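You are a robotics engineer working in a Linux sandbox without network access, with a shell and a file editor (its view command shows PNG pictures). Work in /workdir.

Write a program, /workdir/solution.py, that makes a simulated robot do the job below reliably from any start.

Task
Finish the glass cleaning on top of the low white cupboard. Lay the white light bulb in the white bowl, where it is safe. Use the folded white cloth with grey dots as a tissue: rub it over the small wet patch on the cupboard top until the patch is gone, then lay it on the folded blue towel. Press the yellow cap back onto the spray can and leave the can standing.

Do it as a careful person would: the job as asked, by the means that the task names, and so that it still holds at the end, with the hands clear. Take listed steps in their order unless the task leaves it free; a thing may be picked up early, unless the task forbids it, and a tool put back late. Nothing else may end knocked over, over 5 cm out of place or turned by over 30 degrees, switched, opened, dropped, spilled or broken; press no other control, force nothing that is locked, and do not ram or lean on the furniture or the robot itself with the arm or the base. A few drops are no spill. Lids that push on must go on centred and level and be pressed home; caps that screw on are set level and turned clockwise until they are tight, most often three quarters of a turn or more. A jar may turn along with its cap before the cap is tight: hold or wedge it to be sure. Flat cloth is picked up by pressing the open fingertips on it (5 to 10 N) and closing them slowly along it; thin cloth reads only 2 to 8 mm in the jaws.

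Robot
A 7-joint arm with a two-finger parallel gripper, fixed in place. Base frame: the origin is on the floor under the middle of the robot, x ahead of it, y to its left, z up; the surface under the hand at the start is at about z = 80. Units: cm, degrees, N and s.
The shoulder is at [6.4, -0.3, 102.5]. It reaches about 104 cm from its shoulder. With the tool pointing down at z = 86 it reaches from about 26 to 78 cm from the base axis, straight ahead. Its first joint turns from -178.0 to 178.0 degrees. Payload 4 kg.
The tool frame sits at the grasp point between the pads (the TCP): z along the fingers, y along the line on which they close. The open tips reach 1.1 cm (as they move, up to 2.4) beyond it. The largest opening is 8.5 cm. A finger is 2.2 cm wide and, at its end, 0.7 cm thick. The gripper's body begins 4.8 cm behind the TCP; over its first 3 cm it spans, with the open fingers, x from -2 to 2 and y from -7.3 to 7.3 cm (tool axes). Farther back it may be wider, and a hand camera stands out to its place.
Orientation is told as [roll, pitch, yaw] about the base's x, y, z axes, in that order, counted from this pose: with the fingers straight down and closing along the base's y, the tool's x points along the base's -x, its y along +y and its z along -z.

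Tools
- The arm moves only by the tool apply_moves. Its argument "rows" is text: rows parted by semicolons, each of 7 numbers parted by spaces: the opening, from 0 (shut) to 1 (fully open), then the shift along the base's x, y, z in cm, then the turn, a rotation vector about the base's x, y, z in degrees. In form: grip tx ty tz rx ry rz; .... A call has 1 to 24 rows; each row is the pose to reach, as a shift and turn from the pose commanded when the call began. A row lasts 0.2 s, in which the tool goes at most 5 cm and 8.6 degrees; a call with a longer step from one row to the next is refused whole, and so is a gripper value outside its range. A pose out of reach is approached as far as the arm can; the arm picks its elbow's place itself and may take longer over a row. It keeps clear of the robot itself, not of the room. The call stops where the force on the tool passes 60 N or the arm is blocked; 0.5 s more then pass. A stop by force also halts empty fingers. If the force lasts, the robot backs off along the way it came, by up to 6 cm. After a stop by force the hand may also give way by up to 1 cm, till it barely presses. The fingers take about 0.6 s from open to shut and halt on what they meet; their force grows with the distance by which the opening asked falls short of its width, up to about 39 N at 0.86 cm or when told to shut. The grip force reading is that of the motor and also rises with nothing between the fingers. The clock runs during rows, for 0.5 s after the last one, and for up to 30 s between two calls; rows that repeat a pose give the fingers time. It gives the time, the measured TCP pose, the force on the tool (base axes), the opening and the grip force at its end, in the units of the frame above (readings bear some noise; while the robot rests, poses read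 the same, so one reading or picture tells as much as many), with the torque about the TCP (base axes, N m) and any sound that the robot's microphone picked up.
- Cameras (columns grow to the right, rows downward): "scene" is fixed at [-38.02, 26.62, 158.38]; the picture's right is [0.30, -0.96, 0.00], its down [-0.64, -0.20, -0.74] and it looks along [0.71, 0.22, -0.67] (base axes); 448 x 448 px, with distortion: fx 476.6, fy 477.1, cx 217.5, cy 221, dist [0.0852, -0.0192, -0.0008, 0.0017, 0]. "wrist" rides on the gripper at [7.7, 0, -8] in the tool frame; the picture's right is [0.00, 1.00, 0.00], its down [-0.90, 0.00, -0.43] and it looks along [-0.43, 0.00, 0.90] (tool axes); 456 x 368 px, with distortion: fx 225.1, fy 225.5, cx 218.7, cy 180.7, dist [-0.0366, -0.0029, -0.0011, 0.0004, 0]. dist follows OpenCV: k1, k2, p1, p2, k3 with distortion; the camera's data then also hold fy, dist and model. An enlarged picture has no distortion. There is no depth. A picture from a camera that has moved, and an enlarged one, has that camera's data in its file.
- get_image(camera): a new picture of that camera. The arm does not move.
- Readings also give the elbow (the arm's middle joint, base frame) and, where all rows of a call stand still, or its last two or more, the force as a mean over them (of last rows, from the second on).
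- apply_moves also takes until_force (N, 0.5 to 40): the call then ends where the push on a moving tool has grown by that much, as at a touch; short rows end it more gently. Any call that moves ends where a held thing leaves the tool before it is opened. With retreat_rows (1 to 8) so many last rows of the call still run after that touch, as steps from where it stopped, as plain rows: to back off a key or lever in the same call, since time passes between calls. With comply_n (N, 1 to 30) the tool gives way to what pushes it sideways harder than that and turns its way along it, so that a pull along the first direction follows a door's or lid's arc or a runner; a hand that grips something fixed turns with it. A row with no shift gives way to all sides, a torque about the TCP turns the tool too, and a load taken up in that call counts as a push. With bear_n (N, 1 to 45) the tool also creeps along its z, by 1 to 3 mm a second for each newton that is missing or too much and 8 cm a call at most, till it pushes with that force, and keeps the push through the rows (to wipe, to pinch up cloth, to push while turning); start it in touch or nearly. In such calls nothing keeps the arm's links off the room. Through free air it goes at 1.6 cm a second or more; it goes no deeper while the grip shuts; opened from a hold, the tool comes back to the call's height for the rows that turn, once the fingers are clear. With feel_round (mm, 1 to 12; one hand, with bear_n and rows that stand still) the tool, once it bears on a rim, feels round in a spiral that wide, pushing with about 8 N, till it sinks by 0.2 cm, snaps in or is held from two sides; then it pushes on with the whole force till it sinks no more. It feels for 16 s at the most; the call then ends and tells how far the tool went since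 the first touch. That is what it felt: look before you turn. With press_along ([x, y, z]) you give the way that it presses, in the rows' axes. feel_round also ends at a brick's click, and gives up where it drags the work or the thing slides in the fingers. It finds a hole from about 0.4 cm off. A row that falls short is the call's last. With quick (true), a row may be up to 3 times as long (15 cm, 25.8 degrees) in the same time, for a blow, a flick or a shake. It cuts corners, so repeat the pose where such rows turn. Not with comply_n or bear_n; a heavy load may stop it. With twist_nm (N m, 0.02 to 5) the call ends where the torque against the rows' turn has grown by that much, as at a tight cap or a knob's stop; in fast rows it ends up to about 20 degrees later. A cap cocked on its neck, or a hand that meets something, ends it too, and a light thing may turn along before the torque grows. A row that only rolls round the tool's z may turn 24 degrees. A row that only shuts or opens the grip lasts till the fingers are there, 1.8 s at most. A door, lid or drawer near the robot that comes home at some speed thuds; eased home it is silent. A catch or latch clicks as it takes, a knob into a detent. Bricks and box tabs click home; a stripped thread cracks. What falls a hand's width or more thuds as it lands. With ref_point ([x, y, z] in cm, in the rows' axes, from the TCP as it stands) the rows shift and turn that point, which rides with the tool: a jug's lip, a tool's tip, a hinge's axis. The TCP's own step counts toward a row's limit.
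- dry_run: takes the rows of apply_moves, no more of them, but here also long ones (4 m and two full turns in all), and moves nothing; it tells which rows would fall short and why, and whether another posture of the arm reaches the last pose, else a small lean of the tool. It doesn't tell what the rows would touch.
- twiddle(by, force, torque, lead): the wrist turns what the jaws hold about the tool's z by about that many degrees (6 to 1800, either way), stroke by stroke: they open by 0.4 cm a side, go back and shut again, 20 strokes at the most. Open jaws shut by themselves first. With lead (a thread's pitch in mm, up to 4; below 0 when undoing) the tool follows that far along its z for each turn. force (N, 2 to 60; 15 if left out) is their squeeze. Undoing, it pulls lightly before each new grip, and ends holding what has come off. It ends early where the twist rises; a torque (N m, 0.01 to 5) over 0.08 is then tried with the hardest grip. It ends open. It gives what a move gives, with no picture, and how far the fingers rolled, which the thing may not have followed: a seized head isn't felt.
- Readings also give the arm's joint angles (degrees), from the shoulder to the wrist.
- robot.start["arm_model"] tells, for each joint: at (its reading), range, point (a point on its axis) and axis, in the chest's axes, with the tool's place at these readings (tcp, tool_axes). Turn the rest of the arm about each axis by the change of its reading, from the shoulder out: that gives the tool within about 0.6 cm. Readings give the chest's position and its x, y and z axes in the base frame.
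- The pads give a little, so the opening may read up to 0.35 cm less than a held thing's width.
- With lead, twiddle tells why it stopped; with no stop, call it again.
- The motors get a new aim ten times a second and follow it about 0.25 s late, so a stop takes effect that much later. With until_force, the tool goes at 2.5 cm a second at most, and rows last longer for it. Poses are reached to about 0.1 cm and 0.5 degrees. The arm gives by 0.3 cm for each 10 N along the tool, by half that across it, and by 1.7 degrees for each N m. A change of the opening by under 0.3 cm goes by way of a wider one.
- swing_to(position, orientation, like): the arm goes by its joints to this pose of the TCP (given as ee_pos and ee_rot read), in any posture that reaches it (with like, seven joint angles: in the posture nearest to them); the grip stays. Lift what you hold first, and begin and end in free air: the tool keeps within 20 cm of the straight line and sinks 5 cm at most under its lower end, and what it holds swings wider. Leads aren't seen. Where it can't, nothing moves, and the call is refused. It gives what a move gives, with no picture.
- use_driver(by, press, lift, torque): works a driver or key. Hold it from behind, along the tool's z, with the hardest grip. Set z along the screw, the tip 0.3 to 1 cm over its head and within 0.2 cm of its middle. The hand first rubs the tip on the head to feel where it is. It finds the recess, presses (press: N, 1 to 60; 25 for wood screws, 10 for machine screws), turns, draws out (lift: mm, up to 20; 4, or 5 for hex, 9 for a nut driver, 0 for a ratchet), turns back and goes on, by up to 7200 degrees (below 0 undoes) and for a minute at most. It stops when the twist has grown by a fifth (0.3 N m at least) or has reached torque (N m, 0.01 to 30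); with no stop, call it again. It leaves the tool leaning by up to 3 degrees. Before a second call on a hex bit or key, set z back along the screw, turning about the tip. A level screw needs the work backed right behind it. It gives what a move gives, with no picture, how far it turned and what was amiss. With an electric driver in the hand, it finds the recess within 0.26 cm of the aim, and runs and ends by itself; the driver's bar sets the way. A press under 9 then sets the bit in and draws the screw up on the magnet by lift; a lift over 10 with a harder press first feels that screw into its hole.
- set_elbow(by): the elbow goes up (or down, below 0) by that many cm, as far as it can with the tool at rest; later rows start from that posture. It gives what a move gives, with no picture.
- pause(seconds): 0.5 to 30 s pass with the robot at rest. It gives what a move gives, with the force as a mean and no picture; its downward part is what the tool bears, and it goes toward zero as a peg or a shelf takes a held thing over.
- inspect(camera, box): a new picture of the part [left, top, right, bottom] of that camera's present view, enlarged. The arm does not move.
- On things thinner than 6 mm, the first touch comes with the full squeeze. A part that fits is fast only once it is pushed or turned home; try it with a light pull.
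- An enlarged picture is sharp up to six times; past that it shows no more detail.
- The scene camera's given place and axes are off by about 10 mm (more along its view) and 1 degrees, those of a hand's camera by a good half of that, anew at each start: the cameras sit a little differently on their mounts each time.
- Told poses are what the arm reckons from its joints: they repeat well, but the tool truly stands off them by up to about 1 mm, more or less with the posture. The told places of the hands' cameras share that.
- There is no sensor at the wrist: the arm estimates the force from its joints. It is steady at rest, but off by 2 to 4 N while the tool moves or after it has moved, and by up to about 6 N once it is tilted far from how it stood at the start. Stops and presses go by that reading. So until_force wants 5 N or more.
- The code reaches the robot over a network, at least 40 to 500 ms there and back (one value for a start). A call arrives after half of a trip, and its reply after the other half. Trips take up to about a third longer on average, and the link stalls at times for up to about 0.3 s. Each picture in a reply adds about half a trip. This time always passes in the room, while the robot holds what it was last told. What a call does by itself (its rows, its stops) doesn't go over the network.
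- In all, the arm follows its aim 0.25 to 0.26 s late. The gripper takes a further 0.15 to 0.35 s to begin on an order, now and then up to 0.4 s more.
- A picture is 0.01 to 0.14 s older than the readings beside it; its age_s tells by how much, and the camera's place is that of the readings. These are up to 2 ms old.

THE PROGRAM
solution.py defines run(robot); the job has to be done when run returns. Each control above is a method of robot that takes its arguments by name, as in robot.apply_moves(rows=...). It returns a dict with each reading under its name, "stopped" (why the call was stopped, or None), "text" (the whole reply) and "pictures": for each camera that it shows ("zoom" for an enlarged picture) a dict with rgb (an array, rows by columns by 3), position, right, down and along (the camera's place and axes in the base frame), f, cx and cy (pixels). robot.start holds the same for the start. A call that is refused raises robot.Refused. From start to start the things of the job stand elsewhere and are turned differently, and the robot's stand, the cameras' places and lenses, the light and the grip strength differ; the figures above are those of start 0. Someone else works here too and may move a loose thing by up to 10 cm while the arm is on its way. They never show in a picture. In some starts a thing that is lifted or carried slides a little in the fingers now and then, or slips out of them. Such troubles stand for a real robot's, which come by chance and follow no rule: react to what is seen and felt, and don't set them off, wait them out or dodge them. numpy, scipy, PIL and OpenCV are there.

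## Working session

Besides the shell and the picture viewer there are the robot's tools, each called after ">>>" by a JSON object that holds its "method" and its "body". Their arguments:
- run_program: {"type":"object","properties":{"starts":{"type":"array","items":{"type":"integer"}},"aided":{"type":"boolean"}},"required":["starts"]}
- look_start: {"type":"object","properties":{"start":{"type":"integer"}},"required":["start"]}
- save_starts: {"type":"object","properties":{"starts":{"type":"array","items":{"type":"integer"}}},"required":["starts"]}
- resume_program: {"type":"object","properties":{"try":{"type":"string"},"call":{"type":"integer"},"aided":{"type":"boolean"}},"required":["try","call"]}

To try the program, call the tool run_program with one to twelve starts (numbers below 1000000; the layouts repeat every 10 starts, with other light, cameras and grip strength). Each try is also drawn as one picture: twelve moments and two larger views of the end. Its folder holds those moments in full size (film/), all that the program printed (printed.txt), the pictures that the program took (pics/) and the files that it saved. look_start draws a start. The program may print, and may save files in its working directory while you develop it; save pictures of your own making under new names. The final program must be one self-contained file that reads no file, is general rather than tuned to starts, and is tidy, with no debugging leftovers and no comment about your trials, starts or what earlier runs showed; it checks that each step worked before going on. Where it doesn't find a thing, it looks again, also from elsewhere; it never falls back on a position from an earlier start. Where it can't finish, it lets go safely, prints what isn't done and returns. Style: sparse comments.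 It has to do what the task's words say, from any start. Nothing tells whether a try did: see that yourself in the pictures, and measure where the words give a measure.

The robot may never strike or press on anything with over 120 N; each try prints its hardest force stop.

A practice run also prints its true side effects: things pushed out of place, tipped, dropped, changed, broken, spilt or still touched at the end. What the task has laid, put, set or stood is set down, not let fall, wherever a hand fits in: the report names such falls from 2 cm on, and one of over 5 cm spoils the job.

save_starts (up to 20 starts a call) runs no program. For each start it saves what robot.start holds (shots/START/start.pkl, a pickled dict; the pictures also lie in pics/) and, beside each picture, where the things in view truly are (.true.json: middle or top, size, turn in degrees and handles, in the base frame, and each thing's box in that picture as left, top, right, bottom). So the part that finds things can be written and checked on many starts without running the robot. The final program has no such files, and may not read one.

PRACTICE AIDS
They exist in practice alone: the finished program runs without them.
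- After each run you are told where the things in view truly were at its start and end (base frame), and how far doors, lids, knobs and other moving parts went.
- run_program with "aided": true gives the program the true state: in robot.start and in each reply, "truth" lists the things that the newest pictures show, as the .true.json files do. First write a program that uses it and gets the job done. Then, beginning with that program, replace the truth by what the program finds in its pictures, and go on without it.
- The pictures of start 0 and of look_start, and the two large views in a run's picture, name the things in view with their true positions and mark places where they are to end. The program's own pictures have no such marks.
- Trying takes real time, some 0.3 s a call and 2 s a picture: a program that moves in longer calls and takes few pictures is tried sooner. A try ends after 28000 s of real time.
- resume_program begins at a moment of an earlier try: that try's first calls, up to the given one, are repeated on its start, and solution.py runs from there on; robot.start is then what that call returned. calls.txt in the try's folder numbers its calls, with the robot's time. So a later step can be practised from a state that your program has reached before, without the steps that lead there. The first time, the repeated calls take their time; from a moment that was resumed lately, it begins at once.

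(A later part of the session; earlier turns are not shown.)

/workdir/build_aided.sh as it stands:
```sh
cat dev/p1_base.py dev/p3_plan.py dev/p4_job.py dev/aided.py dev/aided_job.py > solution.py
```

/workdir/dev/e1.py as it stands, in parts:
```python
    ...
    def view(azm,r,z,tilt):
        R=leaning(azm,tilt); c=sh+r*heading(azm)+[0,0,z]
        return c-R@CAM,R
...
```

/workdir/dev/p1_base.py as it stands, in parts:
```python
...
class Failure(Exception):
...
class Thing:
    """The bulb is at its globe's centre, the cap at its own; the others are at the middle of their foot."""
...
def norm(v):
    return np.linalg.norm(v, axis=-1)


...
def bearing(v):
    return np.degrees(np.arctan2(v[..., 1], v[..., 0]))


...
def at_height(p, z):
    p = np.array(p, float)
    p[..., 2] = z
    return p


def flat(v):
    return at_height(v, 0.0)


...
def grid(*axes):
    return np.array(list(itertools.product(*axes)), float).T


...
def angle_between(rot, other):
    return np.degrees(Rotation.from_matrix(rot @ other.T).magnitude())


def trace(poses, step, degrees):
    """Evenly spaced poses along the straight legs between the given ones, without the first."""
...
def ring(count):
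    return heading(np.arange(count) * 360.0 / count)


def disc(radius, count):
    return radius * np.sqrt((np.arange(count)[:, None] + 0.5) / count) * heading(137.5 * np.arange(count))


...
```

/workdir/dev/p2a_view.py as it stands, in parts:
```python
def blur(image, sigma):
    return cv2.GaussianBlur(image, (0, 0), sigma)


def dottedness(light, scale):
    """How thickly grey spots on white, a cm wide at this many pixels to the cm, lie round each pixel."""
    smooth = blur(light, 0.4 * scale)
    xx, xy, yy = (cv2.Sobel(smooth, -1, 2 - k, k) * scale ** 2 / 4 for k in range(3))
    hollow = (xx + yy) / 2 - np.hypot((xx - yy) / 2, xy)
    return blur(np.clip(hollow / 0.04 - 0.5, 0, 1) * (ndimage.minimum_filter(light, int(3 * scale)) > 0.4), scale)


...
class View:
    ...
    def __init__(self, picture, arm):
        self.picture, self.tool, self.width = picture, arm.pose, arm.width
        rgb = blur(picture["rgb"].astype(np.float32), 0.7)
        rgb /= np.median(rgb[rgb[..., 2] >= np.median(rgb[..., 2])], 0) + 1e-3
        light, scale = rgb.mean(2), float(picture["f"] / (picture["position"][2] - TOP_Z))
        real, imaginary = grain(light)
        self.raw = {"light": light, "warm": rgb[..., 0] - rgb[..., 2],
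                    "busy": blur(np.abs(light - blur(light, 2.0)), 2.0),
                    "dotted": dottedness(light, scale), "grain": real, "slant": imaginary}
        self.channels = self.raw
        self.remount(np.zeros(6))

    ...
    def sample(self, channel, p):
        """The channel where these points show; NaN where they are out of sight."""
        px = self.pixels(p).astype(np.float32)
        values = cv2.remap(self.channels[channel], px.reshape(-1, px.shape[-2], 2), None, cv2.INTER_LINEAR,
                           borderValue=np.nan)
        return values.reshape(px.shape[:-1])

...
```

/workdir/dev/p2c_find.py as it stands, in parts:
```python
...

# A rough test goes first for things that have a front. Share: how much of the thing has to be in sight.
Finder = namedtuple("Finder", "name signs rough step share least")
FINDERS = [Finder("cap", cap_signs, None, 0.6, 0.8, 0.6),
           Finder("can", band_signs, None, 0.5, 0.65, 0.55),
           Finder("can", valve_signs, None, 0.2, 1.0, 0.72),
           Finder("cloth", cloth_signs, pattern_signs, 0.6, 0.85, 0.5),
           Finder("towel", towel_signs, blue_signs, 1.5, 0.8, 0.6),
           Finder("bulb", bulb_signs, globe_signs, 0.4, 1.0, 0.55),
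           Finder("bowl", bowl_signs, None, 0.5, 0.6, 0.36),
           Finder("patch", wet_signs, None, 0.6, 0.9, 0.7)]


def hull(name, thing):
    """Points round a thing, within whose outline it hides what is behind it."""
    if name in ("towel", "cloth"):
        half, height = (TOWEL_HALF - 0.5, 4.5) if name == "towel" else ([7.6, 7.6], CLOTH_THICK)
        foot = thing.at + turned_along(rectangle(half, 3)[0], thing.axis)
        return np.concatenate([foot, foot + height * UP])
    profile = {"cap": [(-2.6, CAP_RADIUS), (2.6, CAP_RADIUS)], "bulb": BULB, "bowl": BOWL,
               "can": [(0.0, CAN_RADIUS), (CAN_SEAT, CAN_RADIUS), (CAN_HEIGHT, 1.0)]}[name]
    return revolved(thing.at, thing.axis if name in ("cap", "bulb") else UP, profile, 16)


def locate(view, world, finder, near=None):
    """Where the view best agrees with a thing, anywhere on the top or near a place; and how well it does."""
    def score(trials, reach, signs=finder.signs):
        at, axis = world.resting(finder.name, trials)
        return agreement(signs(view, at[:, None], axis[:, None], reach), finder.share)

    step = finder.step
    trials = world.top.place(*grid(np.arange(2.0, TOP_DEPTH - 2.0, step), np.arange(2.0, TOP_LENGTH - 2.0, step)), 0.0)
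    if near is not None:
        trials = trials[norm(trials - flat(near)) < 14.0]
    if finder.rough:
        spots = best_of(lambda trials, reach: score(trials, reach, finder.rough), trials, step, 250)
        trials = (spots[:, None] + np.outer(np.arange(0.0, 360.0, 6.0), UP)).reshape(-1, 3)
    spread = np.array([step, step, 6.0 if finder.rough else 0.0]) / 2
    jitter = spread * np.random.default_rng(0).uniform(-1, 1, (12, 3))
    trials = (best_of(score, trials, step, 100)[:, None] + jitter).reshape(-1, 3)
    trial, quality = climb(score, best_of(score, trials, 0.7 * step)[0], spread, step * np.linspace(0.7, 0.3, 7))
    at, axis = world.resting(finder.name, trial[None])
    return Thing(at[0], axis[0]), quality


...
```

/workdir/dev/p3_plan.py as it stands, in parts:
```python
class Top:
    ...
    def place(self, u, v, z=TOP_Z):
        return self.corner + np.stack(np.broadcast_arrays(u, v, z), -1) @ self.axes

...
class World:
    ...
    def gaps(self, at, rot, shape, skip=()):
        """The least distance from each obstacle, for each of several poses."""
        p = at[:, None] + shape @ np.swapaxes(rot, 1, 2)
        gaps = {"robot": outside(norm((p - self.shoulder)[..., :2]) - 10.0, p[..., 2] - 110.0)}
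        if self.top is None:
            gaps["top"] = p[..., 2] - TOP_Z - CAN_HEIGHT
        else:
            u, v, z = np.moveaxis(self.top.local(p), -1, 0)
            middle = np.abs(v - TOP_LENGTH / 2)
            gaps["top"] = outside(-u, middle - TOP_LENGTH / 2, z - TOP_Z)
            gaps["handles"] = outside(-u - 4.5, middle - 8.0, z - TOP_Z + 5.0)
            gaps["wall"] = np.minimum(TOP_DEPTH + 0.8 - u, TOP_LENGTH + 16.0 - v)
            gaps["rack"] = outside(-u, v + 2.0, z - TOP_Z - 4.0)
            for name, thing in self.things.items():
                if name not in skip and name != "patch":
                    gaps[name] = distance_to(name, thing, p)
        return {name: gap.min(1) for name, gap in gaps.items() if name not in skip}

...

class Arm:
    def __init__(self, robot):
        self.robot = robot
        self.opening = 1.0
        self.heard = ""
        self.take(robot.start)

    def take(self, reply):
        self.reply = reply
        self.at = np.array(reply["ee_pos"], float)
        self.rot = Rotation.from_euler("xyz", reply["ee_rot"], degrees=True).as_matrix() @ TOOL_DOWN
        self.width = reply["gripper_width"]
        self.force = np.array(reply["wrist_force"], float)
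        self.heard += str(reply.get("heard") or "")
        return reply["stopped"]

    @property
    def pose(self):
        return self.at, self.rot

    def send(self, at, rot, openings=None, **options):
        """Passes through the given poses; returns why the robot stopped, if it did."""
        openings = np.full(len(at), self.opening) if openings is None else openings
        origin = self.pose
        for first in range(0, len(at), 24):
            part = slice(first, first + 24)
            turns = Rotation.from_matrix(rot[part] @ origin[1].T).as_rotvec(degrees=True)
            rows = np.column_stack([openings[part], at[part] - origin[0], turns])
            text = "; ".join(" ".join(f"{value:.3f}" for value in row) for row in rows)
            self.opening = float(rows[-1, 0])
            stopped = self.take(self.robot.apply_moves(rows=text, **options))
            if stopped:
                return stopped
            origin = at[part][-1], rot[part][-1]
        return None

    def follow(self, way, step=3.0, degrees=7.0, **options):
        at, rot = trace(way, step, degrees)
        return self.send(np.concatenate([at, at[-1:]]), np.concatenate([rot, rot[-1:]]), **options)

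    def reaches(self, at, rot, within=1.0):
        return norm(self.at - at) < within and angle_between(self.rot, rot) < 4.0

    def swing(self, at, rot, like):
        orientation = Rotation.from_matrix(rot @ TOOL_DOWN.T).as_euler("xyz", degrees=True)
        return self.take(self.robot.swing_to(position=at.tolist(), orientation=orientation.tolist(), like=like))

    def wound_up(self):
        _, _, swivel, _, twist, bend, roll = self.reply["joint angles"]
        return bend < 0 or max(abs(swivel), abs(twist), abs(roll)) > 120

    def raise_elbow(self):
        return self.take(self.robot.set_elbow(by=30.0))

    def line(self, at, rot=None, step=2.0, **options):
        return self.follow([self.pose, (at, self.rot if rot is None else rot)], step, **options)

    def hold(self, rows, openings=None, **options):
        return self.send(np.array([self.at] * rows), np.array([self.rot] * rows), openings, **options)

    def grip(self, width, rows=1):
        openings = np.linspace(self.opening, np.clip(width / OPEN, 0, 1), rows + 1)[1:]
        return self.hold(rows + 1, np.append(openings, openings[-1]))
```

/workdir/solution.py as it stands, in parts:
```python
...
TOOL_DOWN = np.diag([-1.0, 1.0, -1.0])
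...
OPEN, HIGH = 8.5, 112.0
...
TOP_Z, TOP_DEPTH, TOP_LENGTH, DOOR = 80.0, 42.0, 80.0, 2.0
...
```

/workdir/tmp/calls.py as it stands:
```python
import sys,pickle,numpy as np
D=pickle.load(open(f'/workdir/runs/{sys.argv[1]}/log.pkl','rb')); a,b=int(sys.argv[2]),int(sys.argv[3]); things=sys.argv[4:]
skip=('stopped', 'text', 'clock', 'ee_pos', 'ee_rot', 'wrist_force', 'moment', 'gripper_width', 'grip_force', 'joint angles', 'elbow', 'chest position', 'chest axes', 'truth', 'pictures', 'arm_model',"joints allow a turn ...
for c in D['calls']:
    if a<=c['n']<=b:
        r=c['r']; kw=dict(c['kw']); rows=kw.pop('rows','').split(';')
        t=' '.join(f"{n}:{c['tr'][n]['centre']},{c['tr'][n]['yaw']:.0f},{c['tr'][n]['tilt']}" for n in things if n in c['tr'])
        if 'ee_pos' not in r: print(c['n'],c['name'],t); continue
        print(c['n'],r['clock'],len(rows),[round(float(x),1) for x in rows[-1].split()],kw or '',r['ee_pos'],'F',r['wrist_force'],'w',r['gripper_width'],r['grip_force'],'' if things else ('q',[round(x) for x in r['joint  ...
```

View /workdir/tmp/a.png

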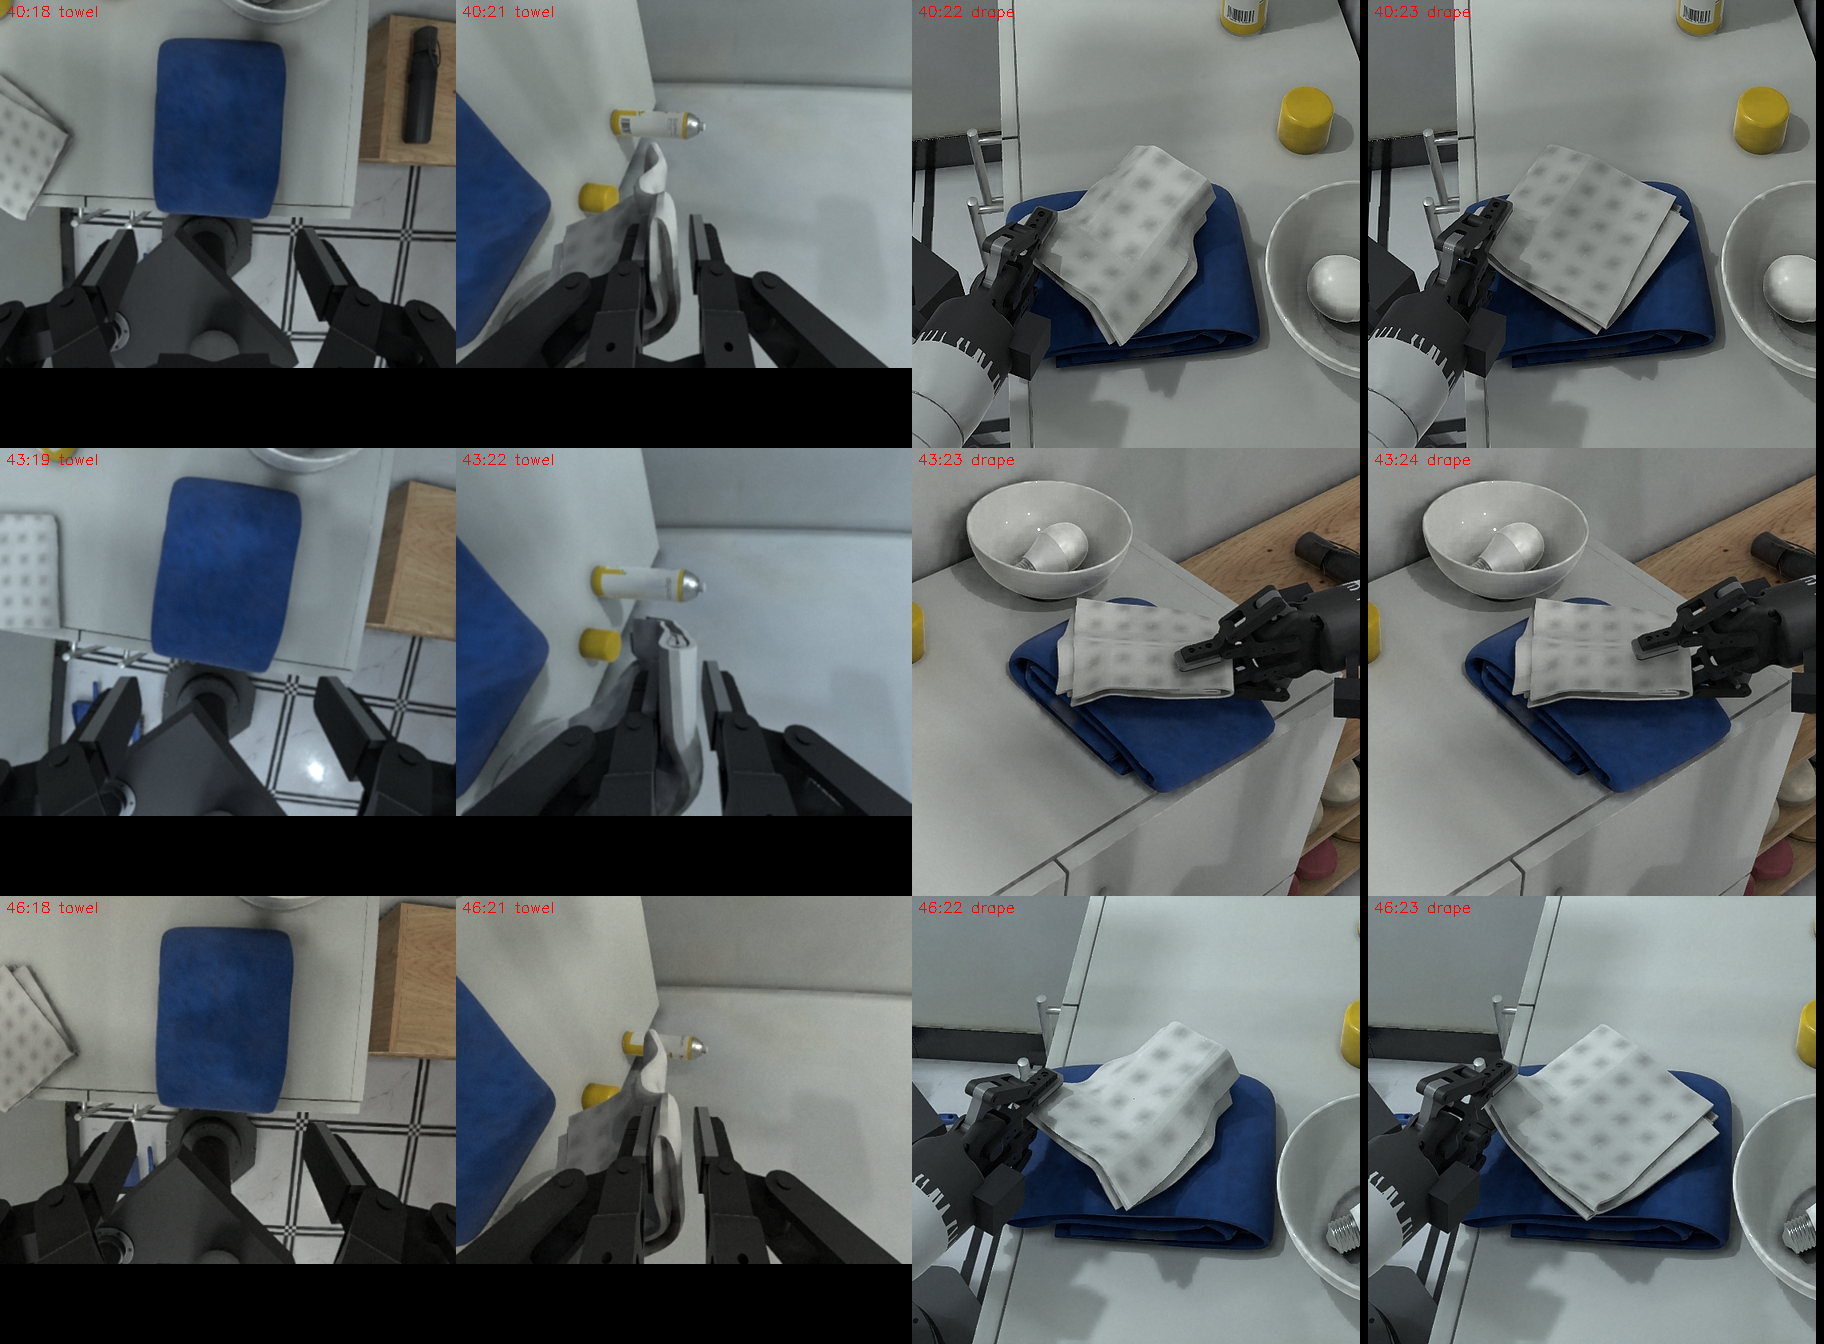

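```bash
cd /workdir && cp -r dev dev_bak1 && python3 - <<'E'
import re
def sub(path, old, new, count=1):
    s=open(path).read()
    assert s.count(old)>=1, (path, old)
    assert count!=1 or s.count(old)==1, (path, old, s.count(old))
    open(path,'w').write(s.replace(old,new))
sub('dev/p2a_view.py','''        self.raw = {"light": light, "warm": rgb[..., 0] - rgb[..., 2],
                    "busy": blur(np.abs(light - blur(light, 2.0)), 2.0),
                    "dotted": dottedness(light, scale), "grain": real, "slant": imaginary}
''','''        self.raw = {"light": light, "warm": rgb[..., 0] - rgb[..., 2], "dotted": dottedness(light, scale),
                    "grain": real, "slant": imaginary}
''')
p='dev/p2c_find.py'
s=open(p).read()
a=s.index('# A rough test goes first'); b=s.index('def hull(')
s=s[:a]+'''# A rough test goes first for things that have a front. Share: how much of the thing has to be in sight.
Finder = namedtuple("Finder", "name signs rough step share least")
FINDERS = [Finder("cap", cap_signs, None, 0.6, 0.8, 0.6),
           Finder("can", band_signs, None, 0.5, 0.65, 0.55),
           Finder("cloth", cloth_signs, pattern_signs, 0.6, 0.85, 0.5),
           Finder("towel", towel_signs, blue_signs, 1.5, 0.8, 0.6),
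           Finder("bulb", bulb_signs, globe_signs, 0.4, 1.0, 0.62),
           Finder("bowl", bowl_signs, None, 0.5, 0.6, 0.36),
           Finder("patch", wet_signs, None, 0.6, 0.9, 0.7)]
VALVE = Finder("can", valve_signs, None, 0.2, 1.0, 0.72)
TOWEL_CORNER = Finder("towel", towel_signs, None, 0.8, 0.3, 0.7)


'''+s[b:]
s=s.replace('''anywhere on the top or near a place; and''','''anywhere on the top or near where it was; and''')
s=s.replace('''    trials = world.top.place(*grid(np.arange(2.0, TOP_DEPTH - 2.0, step), np.arange(2.0, TOP_LENGTH - 2.0, step)), 0.0)
    if near is not None:
        trials = trials[norm(trials - flat(near)) < 14.0]
''','''    trials = world.top.place(*grid(np.arange(1.0, TOP_DEPTH - 1.0, step), np.arange(1.0, TOP_LENGTH - 1.0, step)), 0.0)
    if near:
        trials = at_height(trials[norm(trials - flat(near.at)) < 14.0], bearing(near.axis))
''')
s+='''

def wettest(view, patch):
    """The spot round the patch that is the bluest against the dry top, and by how much; NaN if it is out of sight."""
    spots = patch.at + disc(4.5, 150)
    dry = np.nanmedian(view.sample("warm", patch.at + 5.5 * ring(40)))
    tint = dry - view.sample("warm", spots[:, None] + disc(0.5, 12)).mean(1)
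    k = np.argmax(tint)
    return Thing(spots[k]), tint[k]
'''
open(p,'w').write(s)

p='dev/p3_plan.py'
sub(p,'-u - 4.5, middle','-u - 4.0, middle')
sub(p,'TOP_DEPTH + 0.8 - u','TOP_DEPTH + 1.2 - u')
s=open(p).read()
a=s.index('class Arm:')
s=s[:a]+'''class Arm:
    def __init__(self, robot):
        self.robot = robot
        self.opening = 1.0
        self.load = None
        self.heard = ""
        self.take(robot.start)

    def take(self, reply):
        self.joints = reply["joint angles"]
        self.at = np.array(reply["ee_pos"], float)
        self.rot = Rotation.from_euler("xyz", reply["ee_rot"], degrees=True).as_matrix() @ TOOL_DOWN
        self.width = reply["gripper_width"]
        self.heard += str(reply.get("heard") or "")
        if self.load is not None and self.width < self.opening * OPEN + 0.35:
            self.load = None
            raise Failure("it slipped out of the fingers")
        return reply["stopped"] or ""

    @property
    def pose(self):
        return self.at, self.rot

    def send(self, at, rot, openings=None, **options):
        """Passes through the given poses; returns why the robot stopped, if it did."""
        openings = np.full(len(at), self.opening) if openings is None else openings
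        origin, done = self.pose, 0
        for _ in range(len(at) // 24 + 8):
            part = slice(done, done + 24)
            shifts = flat(at[part] - origin[0]) if "bear_n" in options else at[part] - origin[0]
            turns = Rotation.from_matrix(rot[part] @ origin[1].T).as_rotvec(degrees=True)
            rows = np.column_stack([openings[part], shifts, turns])
            text = "; ".join(" ".join(f"{value:.3f}" for value in row) for row in rows)
            self.opening = float(rows[-1, 0])
            stopped = self.take(self.robot.apply_moves(rows=text, **options))
            if "left the tool" in stopped:
                origin, done = self.pose, done + int(re.search(r"row (\\d+)", stopped + " row 1")[1]) - 1
            elif stopped or done + 24 >= len(at):
                break
            else:
                origin, done = (at[part][-1], rot[part][-1]), done + 24
        return stopped

    def follow(self, poses, step=2.0, **options):
        at, rot = trace([self.pose, *poses], step, 7.0)
        return self.send(np.concatenate([at, at[-1:]]), np.concatenate([rot, rot[-1:]]), **options)

    def line(self, at, rot=None, step=2.0, **options):
        return self.follow([(at, self.rot if rot is None else rot)], step, **options)

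    def stay(self, rows, openings=None, **options):
        return self.send(np.array([self.at] * rows), np.array([self.rot] * rows), openings, **options)

    def grip(self, width, rows=1):
        self.load = None
        openings = np.linspace(self.opening, np.clip(width / OPEN, 0, 1), rows + 1)[1:]
        self.stay(rows + 1, np.append(openings, openings[-1]))

    def swing(self, at, rot, like):
        orientation = Rotation.from_matrix(rot @ TOOL_DOWN.T).as_euler("xyz", degrees=True)
        self.take(self.robot.swing_to(position=at.tolist(), orientation=orientation.tolist(), like=like))

    def raise_elbow(self):
        self.take(self.robot.set_elbow(by=30.0))

    def reaches(self, at, rot, within=1.0):
        return norm(self.at - at) < within and angle_between(self.rot, rot) < 4.0

    def wound_up(self):
        _, _, swivel, _, twist, bend, roll = self.joints
        return bend < 0 or max(abs(swivel), abs(twist), abs(roll)) > 120
'''
open(p,'w').write(s)
E
python3 tmp/calls.py 017_start43 12 30 bulb; python3 tmp/calls.py 017_start43 108 160 cap can | cut -c1-260
```

```text
12 get_image bulb:[12.2, 77.4, 82.9],-47,0
13 inspect bulb:[12.2, 77.4, 82.9],-47,0
14 19.2 4 [1.0, -1.4, 1.4, -5.6, 0.3, -0.1, 0.0]  [14.69, 74.81, 86.91] F [0.8, 1.0, 0.0] w 8.53 0.1    bulb:[12.2, 77.4, 82.9],-47,0
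15 21.9 10 [1.0, -1.0, 1.0, -3.8, -0.1, -0.2, 0.0] {'until_force': 8.0} [13.72, 75.72, 83.05] F [1.3, 1.5, 1.0] w 8.53 0.0    bulb:[12.2, 77.4, 82.9],-47,0
16 24.1 4 [0.6, 0.0, 0.0, 0.0, 0.0, 0.0, 0.0]  [13.73, 75.72, 83.09] F [2.1, 1.6, 1.4] w 5.77 24.7    bulb:[12.2, 77.4, 82.9],-47,0
17 25.7 5 [0.6, 0.2, -0.2, 2.4, 0.0, 0.0, 0.0]  [13.94, 75.53, 85.51] F [1.1, 2.3, -0.9] w 5.77 24.5    bulb:[12.4, 77.2, 85.3],-47,0
18 32.3 24 [0.6, 30.1, -30.2, 8.5, -2.6, -2.3, 0.9]  [44.05, 45.32, 94.04] F [0.2, 2.1, -0.4] w 5.77 24.8    bulb:[42.7, 46.7, 93.7],-48,6
19 33.9 5 [0.6, 9.7, 0.3, 0.3, -0.3, -0.3, 0.1]  [53.78, 45.57, 94.32] F [1.2, 1.0, 0.3] w 5.77 24.8    bulb:[52.4, 47.0, 93.9],-48,7
20 get_image bulb:[52.4, 47.0, 94.0],-48,7
21 35.7 5 [0.6, -0.0, 0.0, -7.0, 0.4, 0.2, -0.2]  [53.79, 45.57, 87.34] F [0.7, 2.1, -0.8] w 5.77 23.4    bulb:[52.4, 47.0, 87.0],-48,6
22 38.3 10 [0.6, -0.0, 0.0, -2.5, -0.5, -0.2, 0.1] {'until_force': 5.0} [53.7, 45.65, 84.84] F [0.4, 2.6, -0.1] w 5.77 24.4    bulb:[52.4, 47.1, 84.5],-48,6
23 40.3 3 [0.8, 0.0, 0.0, 0.0, 0.0, 0.0, 0.0]  [53.7, 45.68, 84.87] F [0.3, 2.6, 0.7] w 7.25 0.0    bulb:[52.6, 46.8, 83.7],-48,1
24 42.1 6 [0.8, 0.0, 0.0, 9.0, 0.0, 0.0, 0.0]  [53.73, 45.67, 93.84] F [0.8, 2.6, 0.3] w 7.25 0.1    bulb:[52.6, 46.8, 83.7],-48,1
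25 43.6 2 [1.0, 0.0, 0.0, 0.0, 0.0, 0.0, 0.0]  [53.74, 45.66, 93.84] F [0.5, 2.6, 0.3] w 8.53 0.0    bulb:[52.6, 46.8, 83.7],-48,1
26 47.2 15 [1.0, -5.2, -4.8, 2.2, 13.4, -0.1, -91.4]  [48.53, 40.82, 95.97] F [-1.1, 0.5, 0.3] w 8.53 0.0    bulb:[52.6, 46.8, 83.7],-48,1
27 get_image bulb:[52.6, 46.8, 83.7],-48,1
28 inspect bulb:[52.6, 46.8, 83.7],-48,1
29 51.2 14 [1.0, -44.4, 21.1, 1.9, -7.4, 2.9, 48.2]  [4.17, 61.88, 97.79] F [0.1, 1.4, -0.2] w 8.53 0.0    bulb:[52.6, 46.8, 83.7],-48,1
30 get_image bulb:[52.6, 46.8, 83.7],-48,1
108 231.1 2 [0.0, 0.0, 0.0, 0.8, 0.0, 0.0, 0.0]  [28.53, 30.66, 90.78] F [0.8, 5.5, 3.0] w 2.03 24.5    cap:[37.5, 61.5, 82.6],-135,0 can:[26.4, 64.5, 89.7],141,0
109 232.5 2 [0.4, 0.0, 0.0, 0.0, 0.0, 0.0, 0.0]  [28.54, 30.66, 90.77] F [0.5, 5.7, 3.1] w 3.57 0.5    cap:[37.5, 61.5, 82.6],-135,0 can:[26.4, 64.5, 89.7],141,0
110 inspect cap:[37.5, 61.5, 82.6],-135,0 can:[26.4, 64.5, 89.7],141,0
111 234.4 5 [0.4, -1.5, -6.8, 1.0, 0.0, 0.0, 0.0]  [27.1, 23.85, 91.77] F [-0.5, 4.4, 3.0] w 3.57 0.1    cap:[37.5, 61.5, 82.6],-135,0 can:[26.4, 64.5, 89.7],141,0
112 235.8 4 [0.4, 0.0, 0.0, 6.0, 0.0, 0.0, 0.0]  [27.05, 23.81, 97.8] F [0.6, 5.0, 2.8] w 3.57 0.0    cap:[37.5, 61.5, 82.6],-135,0 can:[26.4, 64.5, 89.7],141,0
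113 238.2 9 [1.0, 0.0, 0.0, 14.2, 0.0, 0.0, 0.0]  [27.1, 23.86, 111.99] F [-0.2, 3.7, 3.0] w 8.53 0.0    cap:[37.5, 61.5, 82.6],-135,0 can:[26.4, 64.5, 89.7],141,0
114 247.3 1 [] {'position': [34.82261314970285, 38.2967685719054, 116.43418979933077], 'orientation': [0.0, 25.999999999999986, -126.45092317958132], 'like': [53.5490768204187, 10.0, 0.0, 100.0, 0.0, 60.0, 0.0]} [34.8, 38.33, 116.43] F [-0.5, 1.8, -0.4] w 8.53
115 249.2 6 [1.0, -6.7, -9.1, -13.0, -5.1, 3.7, 0.0]  [28.16, 29.22, 103.46] F [0.3, 1.5, 0.3] w 8.53 0.0    cap:[37.5, 61.5, 82.6],-135,0 can:[26.4, 64.5, 89.7],141,0
116 get_image cap:[37.5, 61.5, 82.6],-135,0 can:[26.4, 64.5, 89.7],141,0
117 251.8 9 [1.0, 6.2, 26.0, -9.5, 6.9, -4.1, 9.8]  [34.33, 55.27, 93.8] F [-1.3, 2.1, 0.1] w 8.53 0.0    cap:[37.5, 61.5, 82.6],-135,0 can:[26.4, 64.5, 89.7],141,0
118 get_image cap:[37.5, 61.5, 82.6],-135,0 can:[26.4, 64.5, 89.7],141,0
119 inspect cap:[37.5, 61.5, 82.6],-135,0 can:[26.4, 64.5, 89.7],141,0
120 254.0 6 [1.0, 3.3, 3.7, -0.6, 2.5, -0.7, 29.8]  [37.73, 58.91, 93.39] F [-0.8, 2.0, 1.0] w 8.53 0.0    cap:[37.5, 61.5, 82.6],-135,0 can:[26.4, 64.5, 89.7],141,0
121 get_image cap:[37.5, 61.5, 82.6],-135,0 can:[26.4, 64.5, 89.7],141,0
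122 inspect cap:[37.5, 61.5, 82.6],-135,0 can:[26.4, 64.5, 89.7],141,0
123 256.0 5 [1.0, -0.2, 1.8, -7.4, -0.4, 0.3, 0.3]  [37.46, 60.76, 85.95] F [0.0, 2.8, 0.8] w 8.53 0.1    cap:[37.5, 61.5, 82.6],-135,0 can:[26.4, 64.5, 89.7],141,0
124 258.5 8 [1.0, 0.0, 0.7, -3.0, -0.1, -0.2, -0.1] {'until_force': 8.0} [37.5, 61.51, 82.89] F [-1.1, 3.9, 1.6] w 8.53 0.1    cap:[37.5, 61.5, 82.6],-135,0 can:[26.4, 64.5, 89.7],141,0
125 260.3 3 [0.5, 0.0, 0.0, 0.0, 0.0, 0.0, 0.0]  [37.52, 61.5, 82.9] F [-0.9, 3.2, 0.9] w 5.68 24.5    cap:[37.5, 61.5, 82.6],-135,0 can:[26.4, 64.5, 89.7],141,0
126 get_image cap:[37.5, 61.5, 82.6],-135,0 can:[26.4, 64.5, 89.7],141,0
127 inspect cap:[37.5, 61.5, 82.6],-135,0 can:[26.4, 64.5, 89.7],141,0
128 261.9 3 [0.5, 0.0, 0.0, 2.0, 0.0, 0.0, 0.0]  [37.45, 61.5, 84.89] F [-0.4, 2.5, 1.3] w 5.68 24.2    cap:[37.4, 61.5, 84.6],-135,0 can:[26.4, 64.5, 89.7],141,0
129 265.7 14 [0.5, -13.1, -3.7, 19.4, -0.0, -0.1, -20.6]  [24.39, 57.85, 104.36] F [0.0, 2.6, 0.7] w 5.68 24.4    cap:[24.4, 57.9, 104.1],-156,0 can:[26.4, 64.5, 89.7],141,0
130 get_image cap:[24.4, 57.9, 104.1],-156,0 can:[26.4, 64.5, 89.7],141,0
131 inspect cap:[24.4, 57.9, 104.1],-156,0 can:[26.4, 64.5, 89.7],141,0
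132 267.8 5 [0.5, 2.0, 6.6, -0.6, -0.2, -0.1, 0.2]  [26.37, 64.47, 103.74] F [-0.7, 2.8, 0.4] w 5.68 24.0    cap:[26.4, 64.5, 103.5],-156,0 can:[26.4, 64.5, 89.7],141,0
133 269.0 3 [0.5, 0.0, 0.0, -1.9, 0.0, 0.1, 0.1]  [26.41, 64.48, 101.77] F [-0.1, 3.3, 0.8] w 5.68 24.5    cap:[26.5, 64.5, 101.5],-155,0 can:[26.4, 64.5, 89.7],141,0
134 272.0 13 [0.5, -0.0, 0.0, -3.5, 0.0, 0.1, -0.3] {'until_force': 6.0} [26.4, 64.54, 99.35] F [-0.2, 1.7, 1.5] w 5.68 24.4  stopped in row 12: the force on the tool chan  cap:[26.5, 64.6, 99.1],-156,0 can:[26.5, 64.5, 89.8],141,0
135 275.0 18 [0.5, 0.0, 0.0, -2.5, 0.0, 0.0, 0.0] {'until_force': 15.0} [26.43, 64.64, 99.26] F [0.0, 2.2, 1.6] w 5.68 24.4  stopped in row 12: the force on the tool chan {'heard': 'snap'} cap:[26.5, 64.7, 99.0],-156,1 can:[26.5, 64.6, 89.8],141,1
136 276.0 2 [0.5, 0.0, 0.0, 0.8, 0.0, 0.0, 0.0]  [26.42, 64.55, 99.92] F [0.8, 2.1, -2.9] w 5.68 23.8    cap:[26.5, 64.6, 99.6],-156,1 can:[26.5, 64.4, 90.4],141,1
137 277.5 2 [1.0, 0.0, 0.0, 0.0, 0.0, 0.0, 0.0]  [26.42, 64.51, 100.05] F [-0.7, 2.6, 1.6] w 8.47 0.1    cap:[26.5, 64.4, 99.0],-157,0 can:[26.5, 64.4, 89.7],140,0
138 279.3 6 [1.0, -0.9, -2.8, 9.2, 0.0, 0.0, 0.0]  [25.59, 61.69, 109.27] F [-0.6, 3.0, 0.2] w 8.47 0.0    cap:[26.5, 64.4, 99.0],-157,0 can:[26.5, 64.4, 89.7],140,0
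139 get_image cap:[26.5, 64.4, 99.0],-157,0 can:[26.5, 64.4, 89.7],140,0
140 inspect cap:[26.5, 64.4, 99.0],-157,0 can:[26.5, 64.4, 89.7],140,0
```

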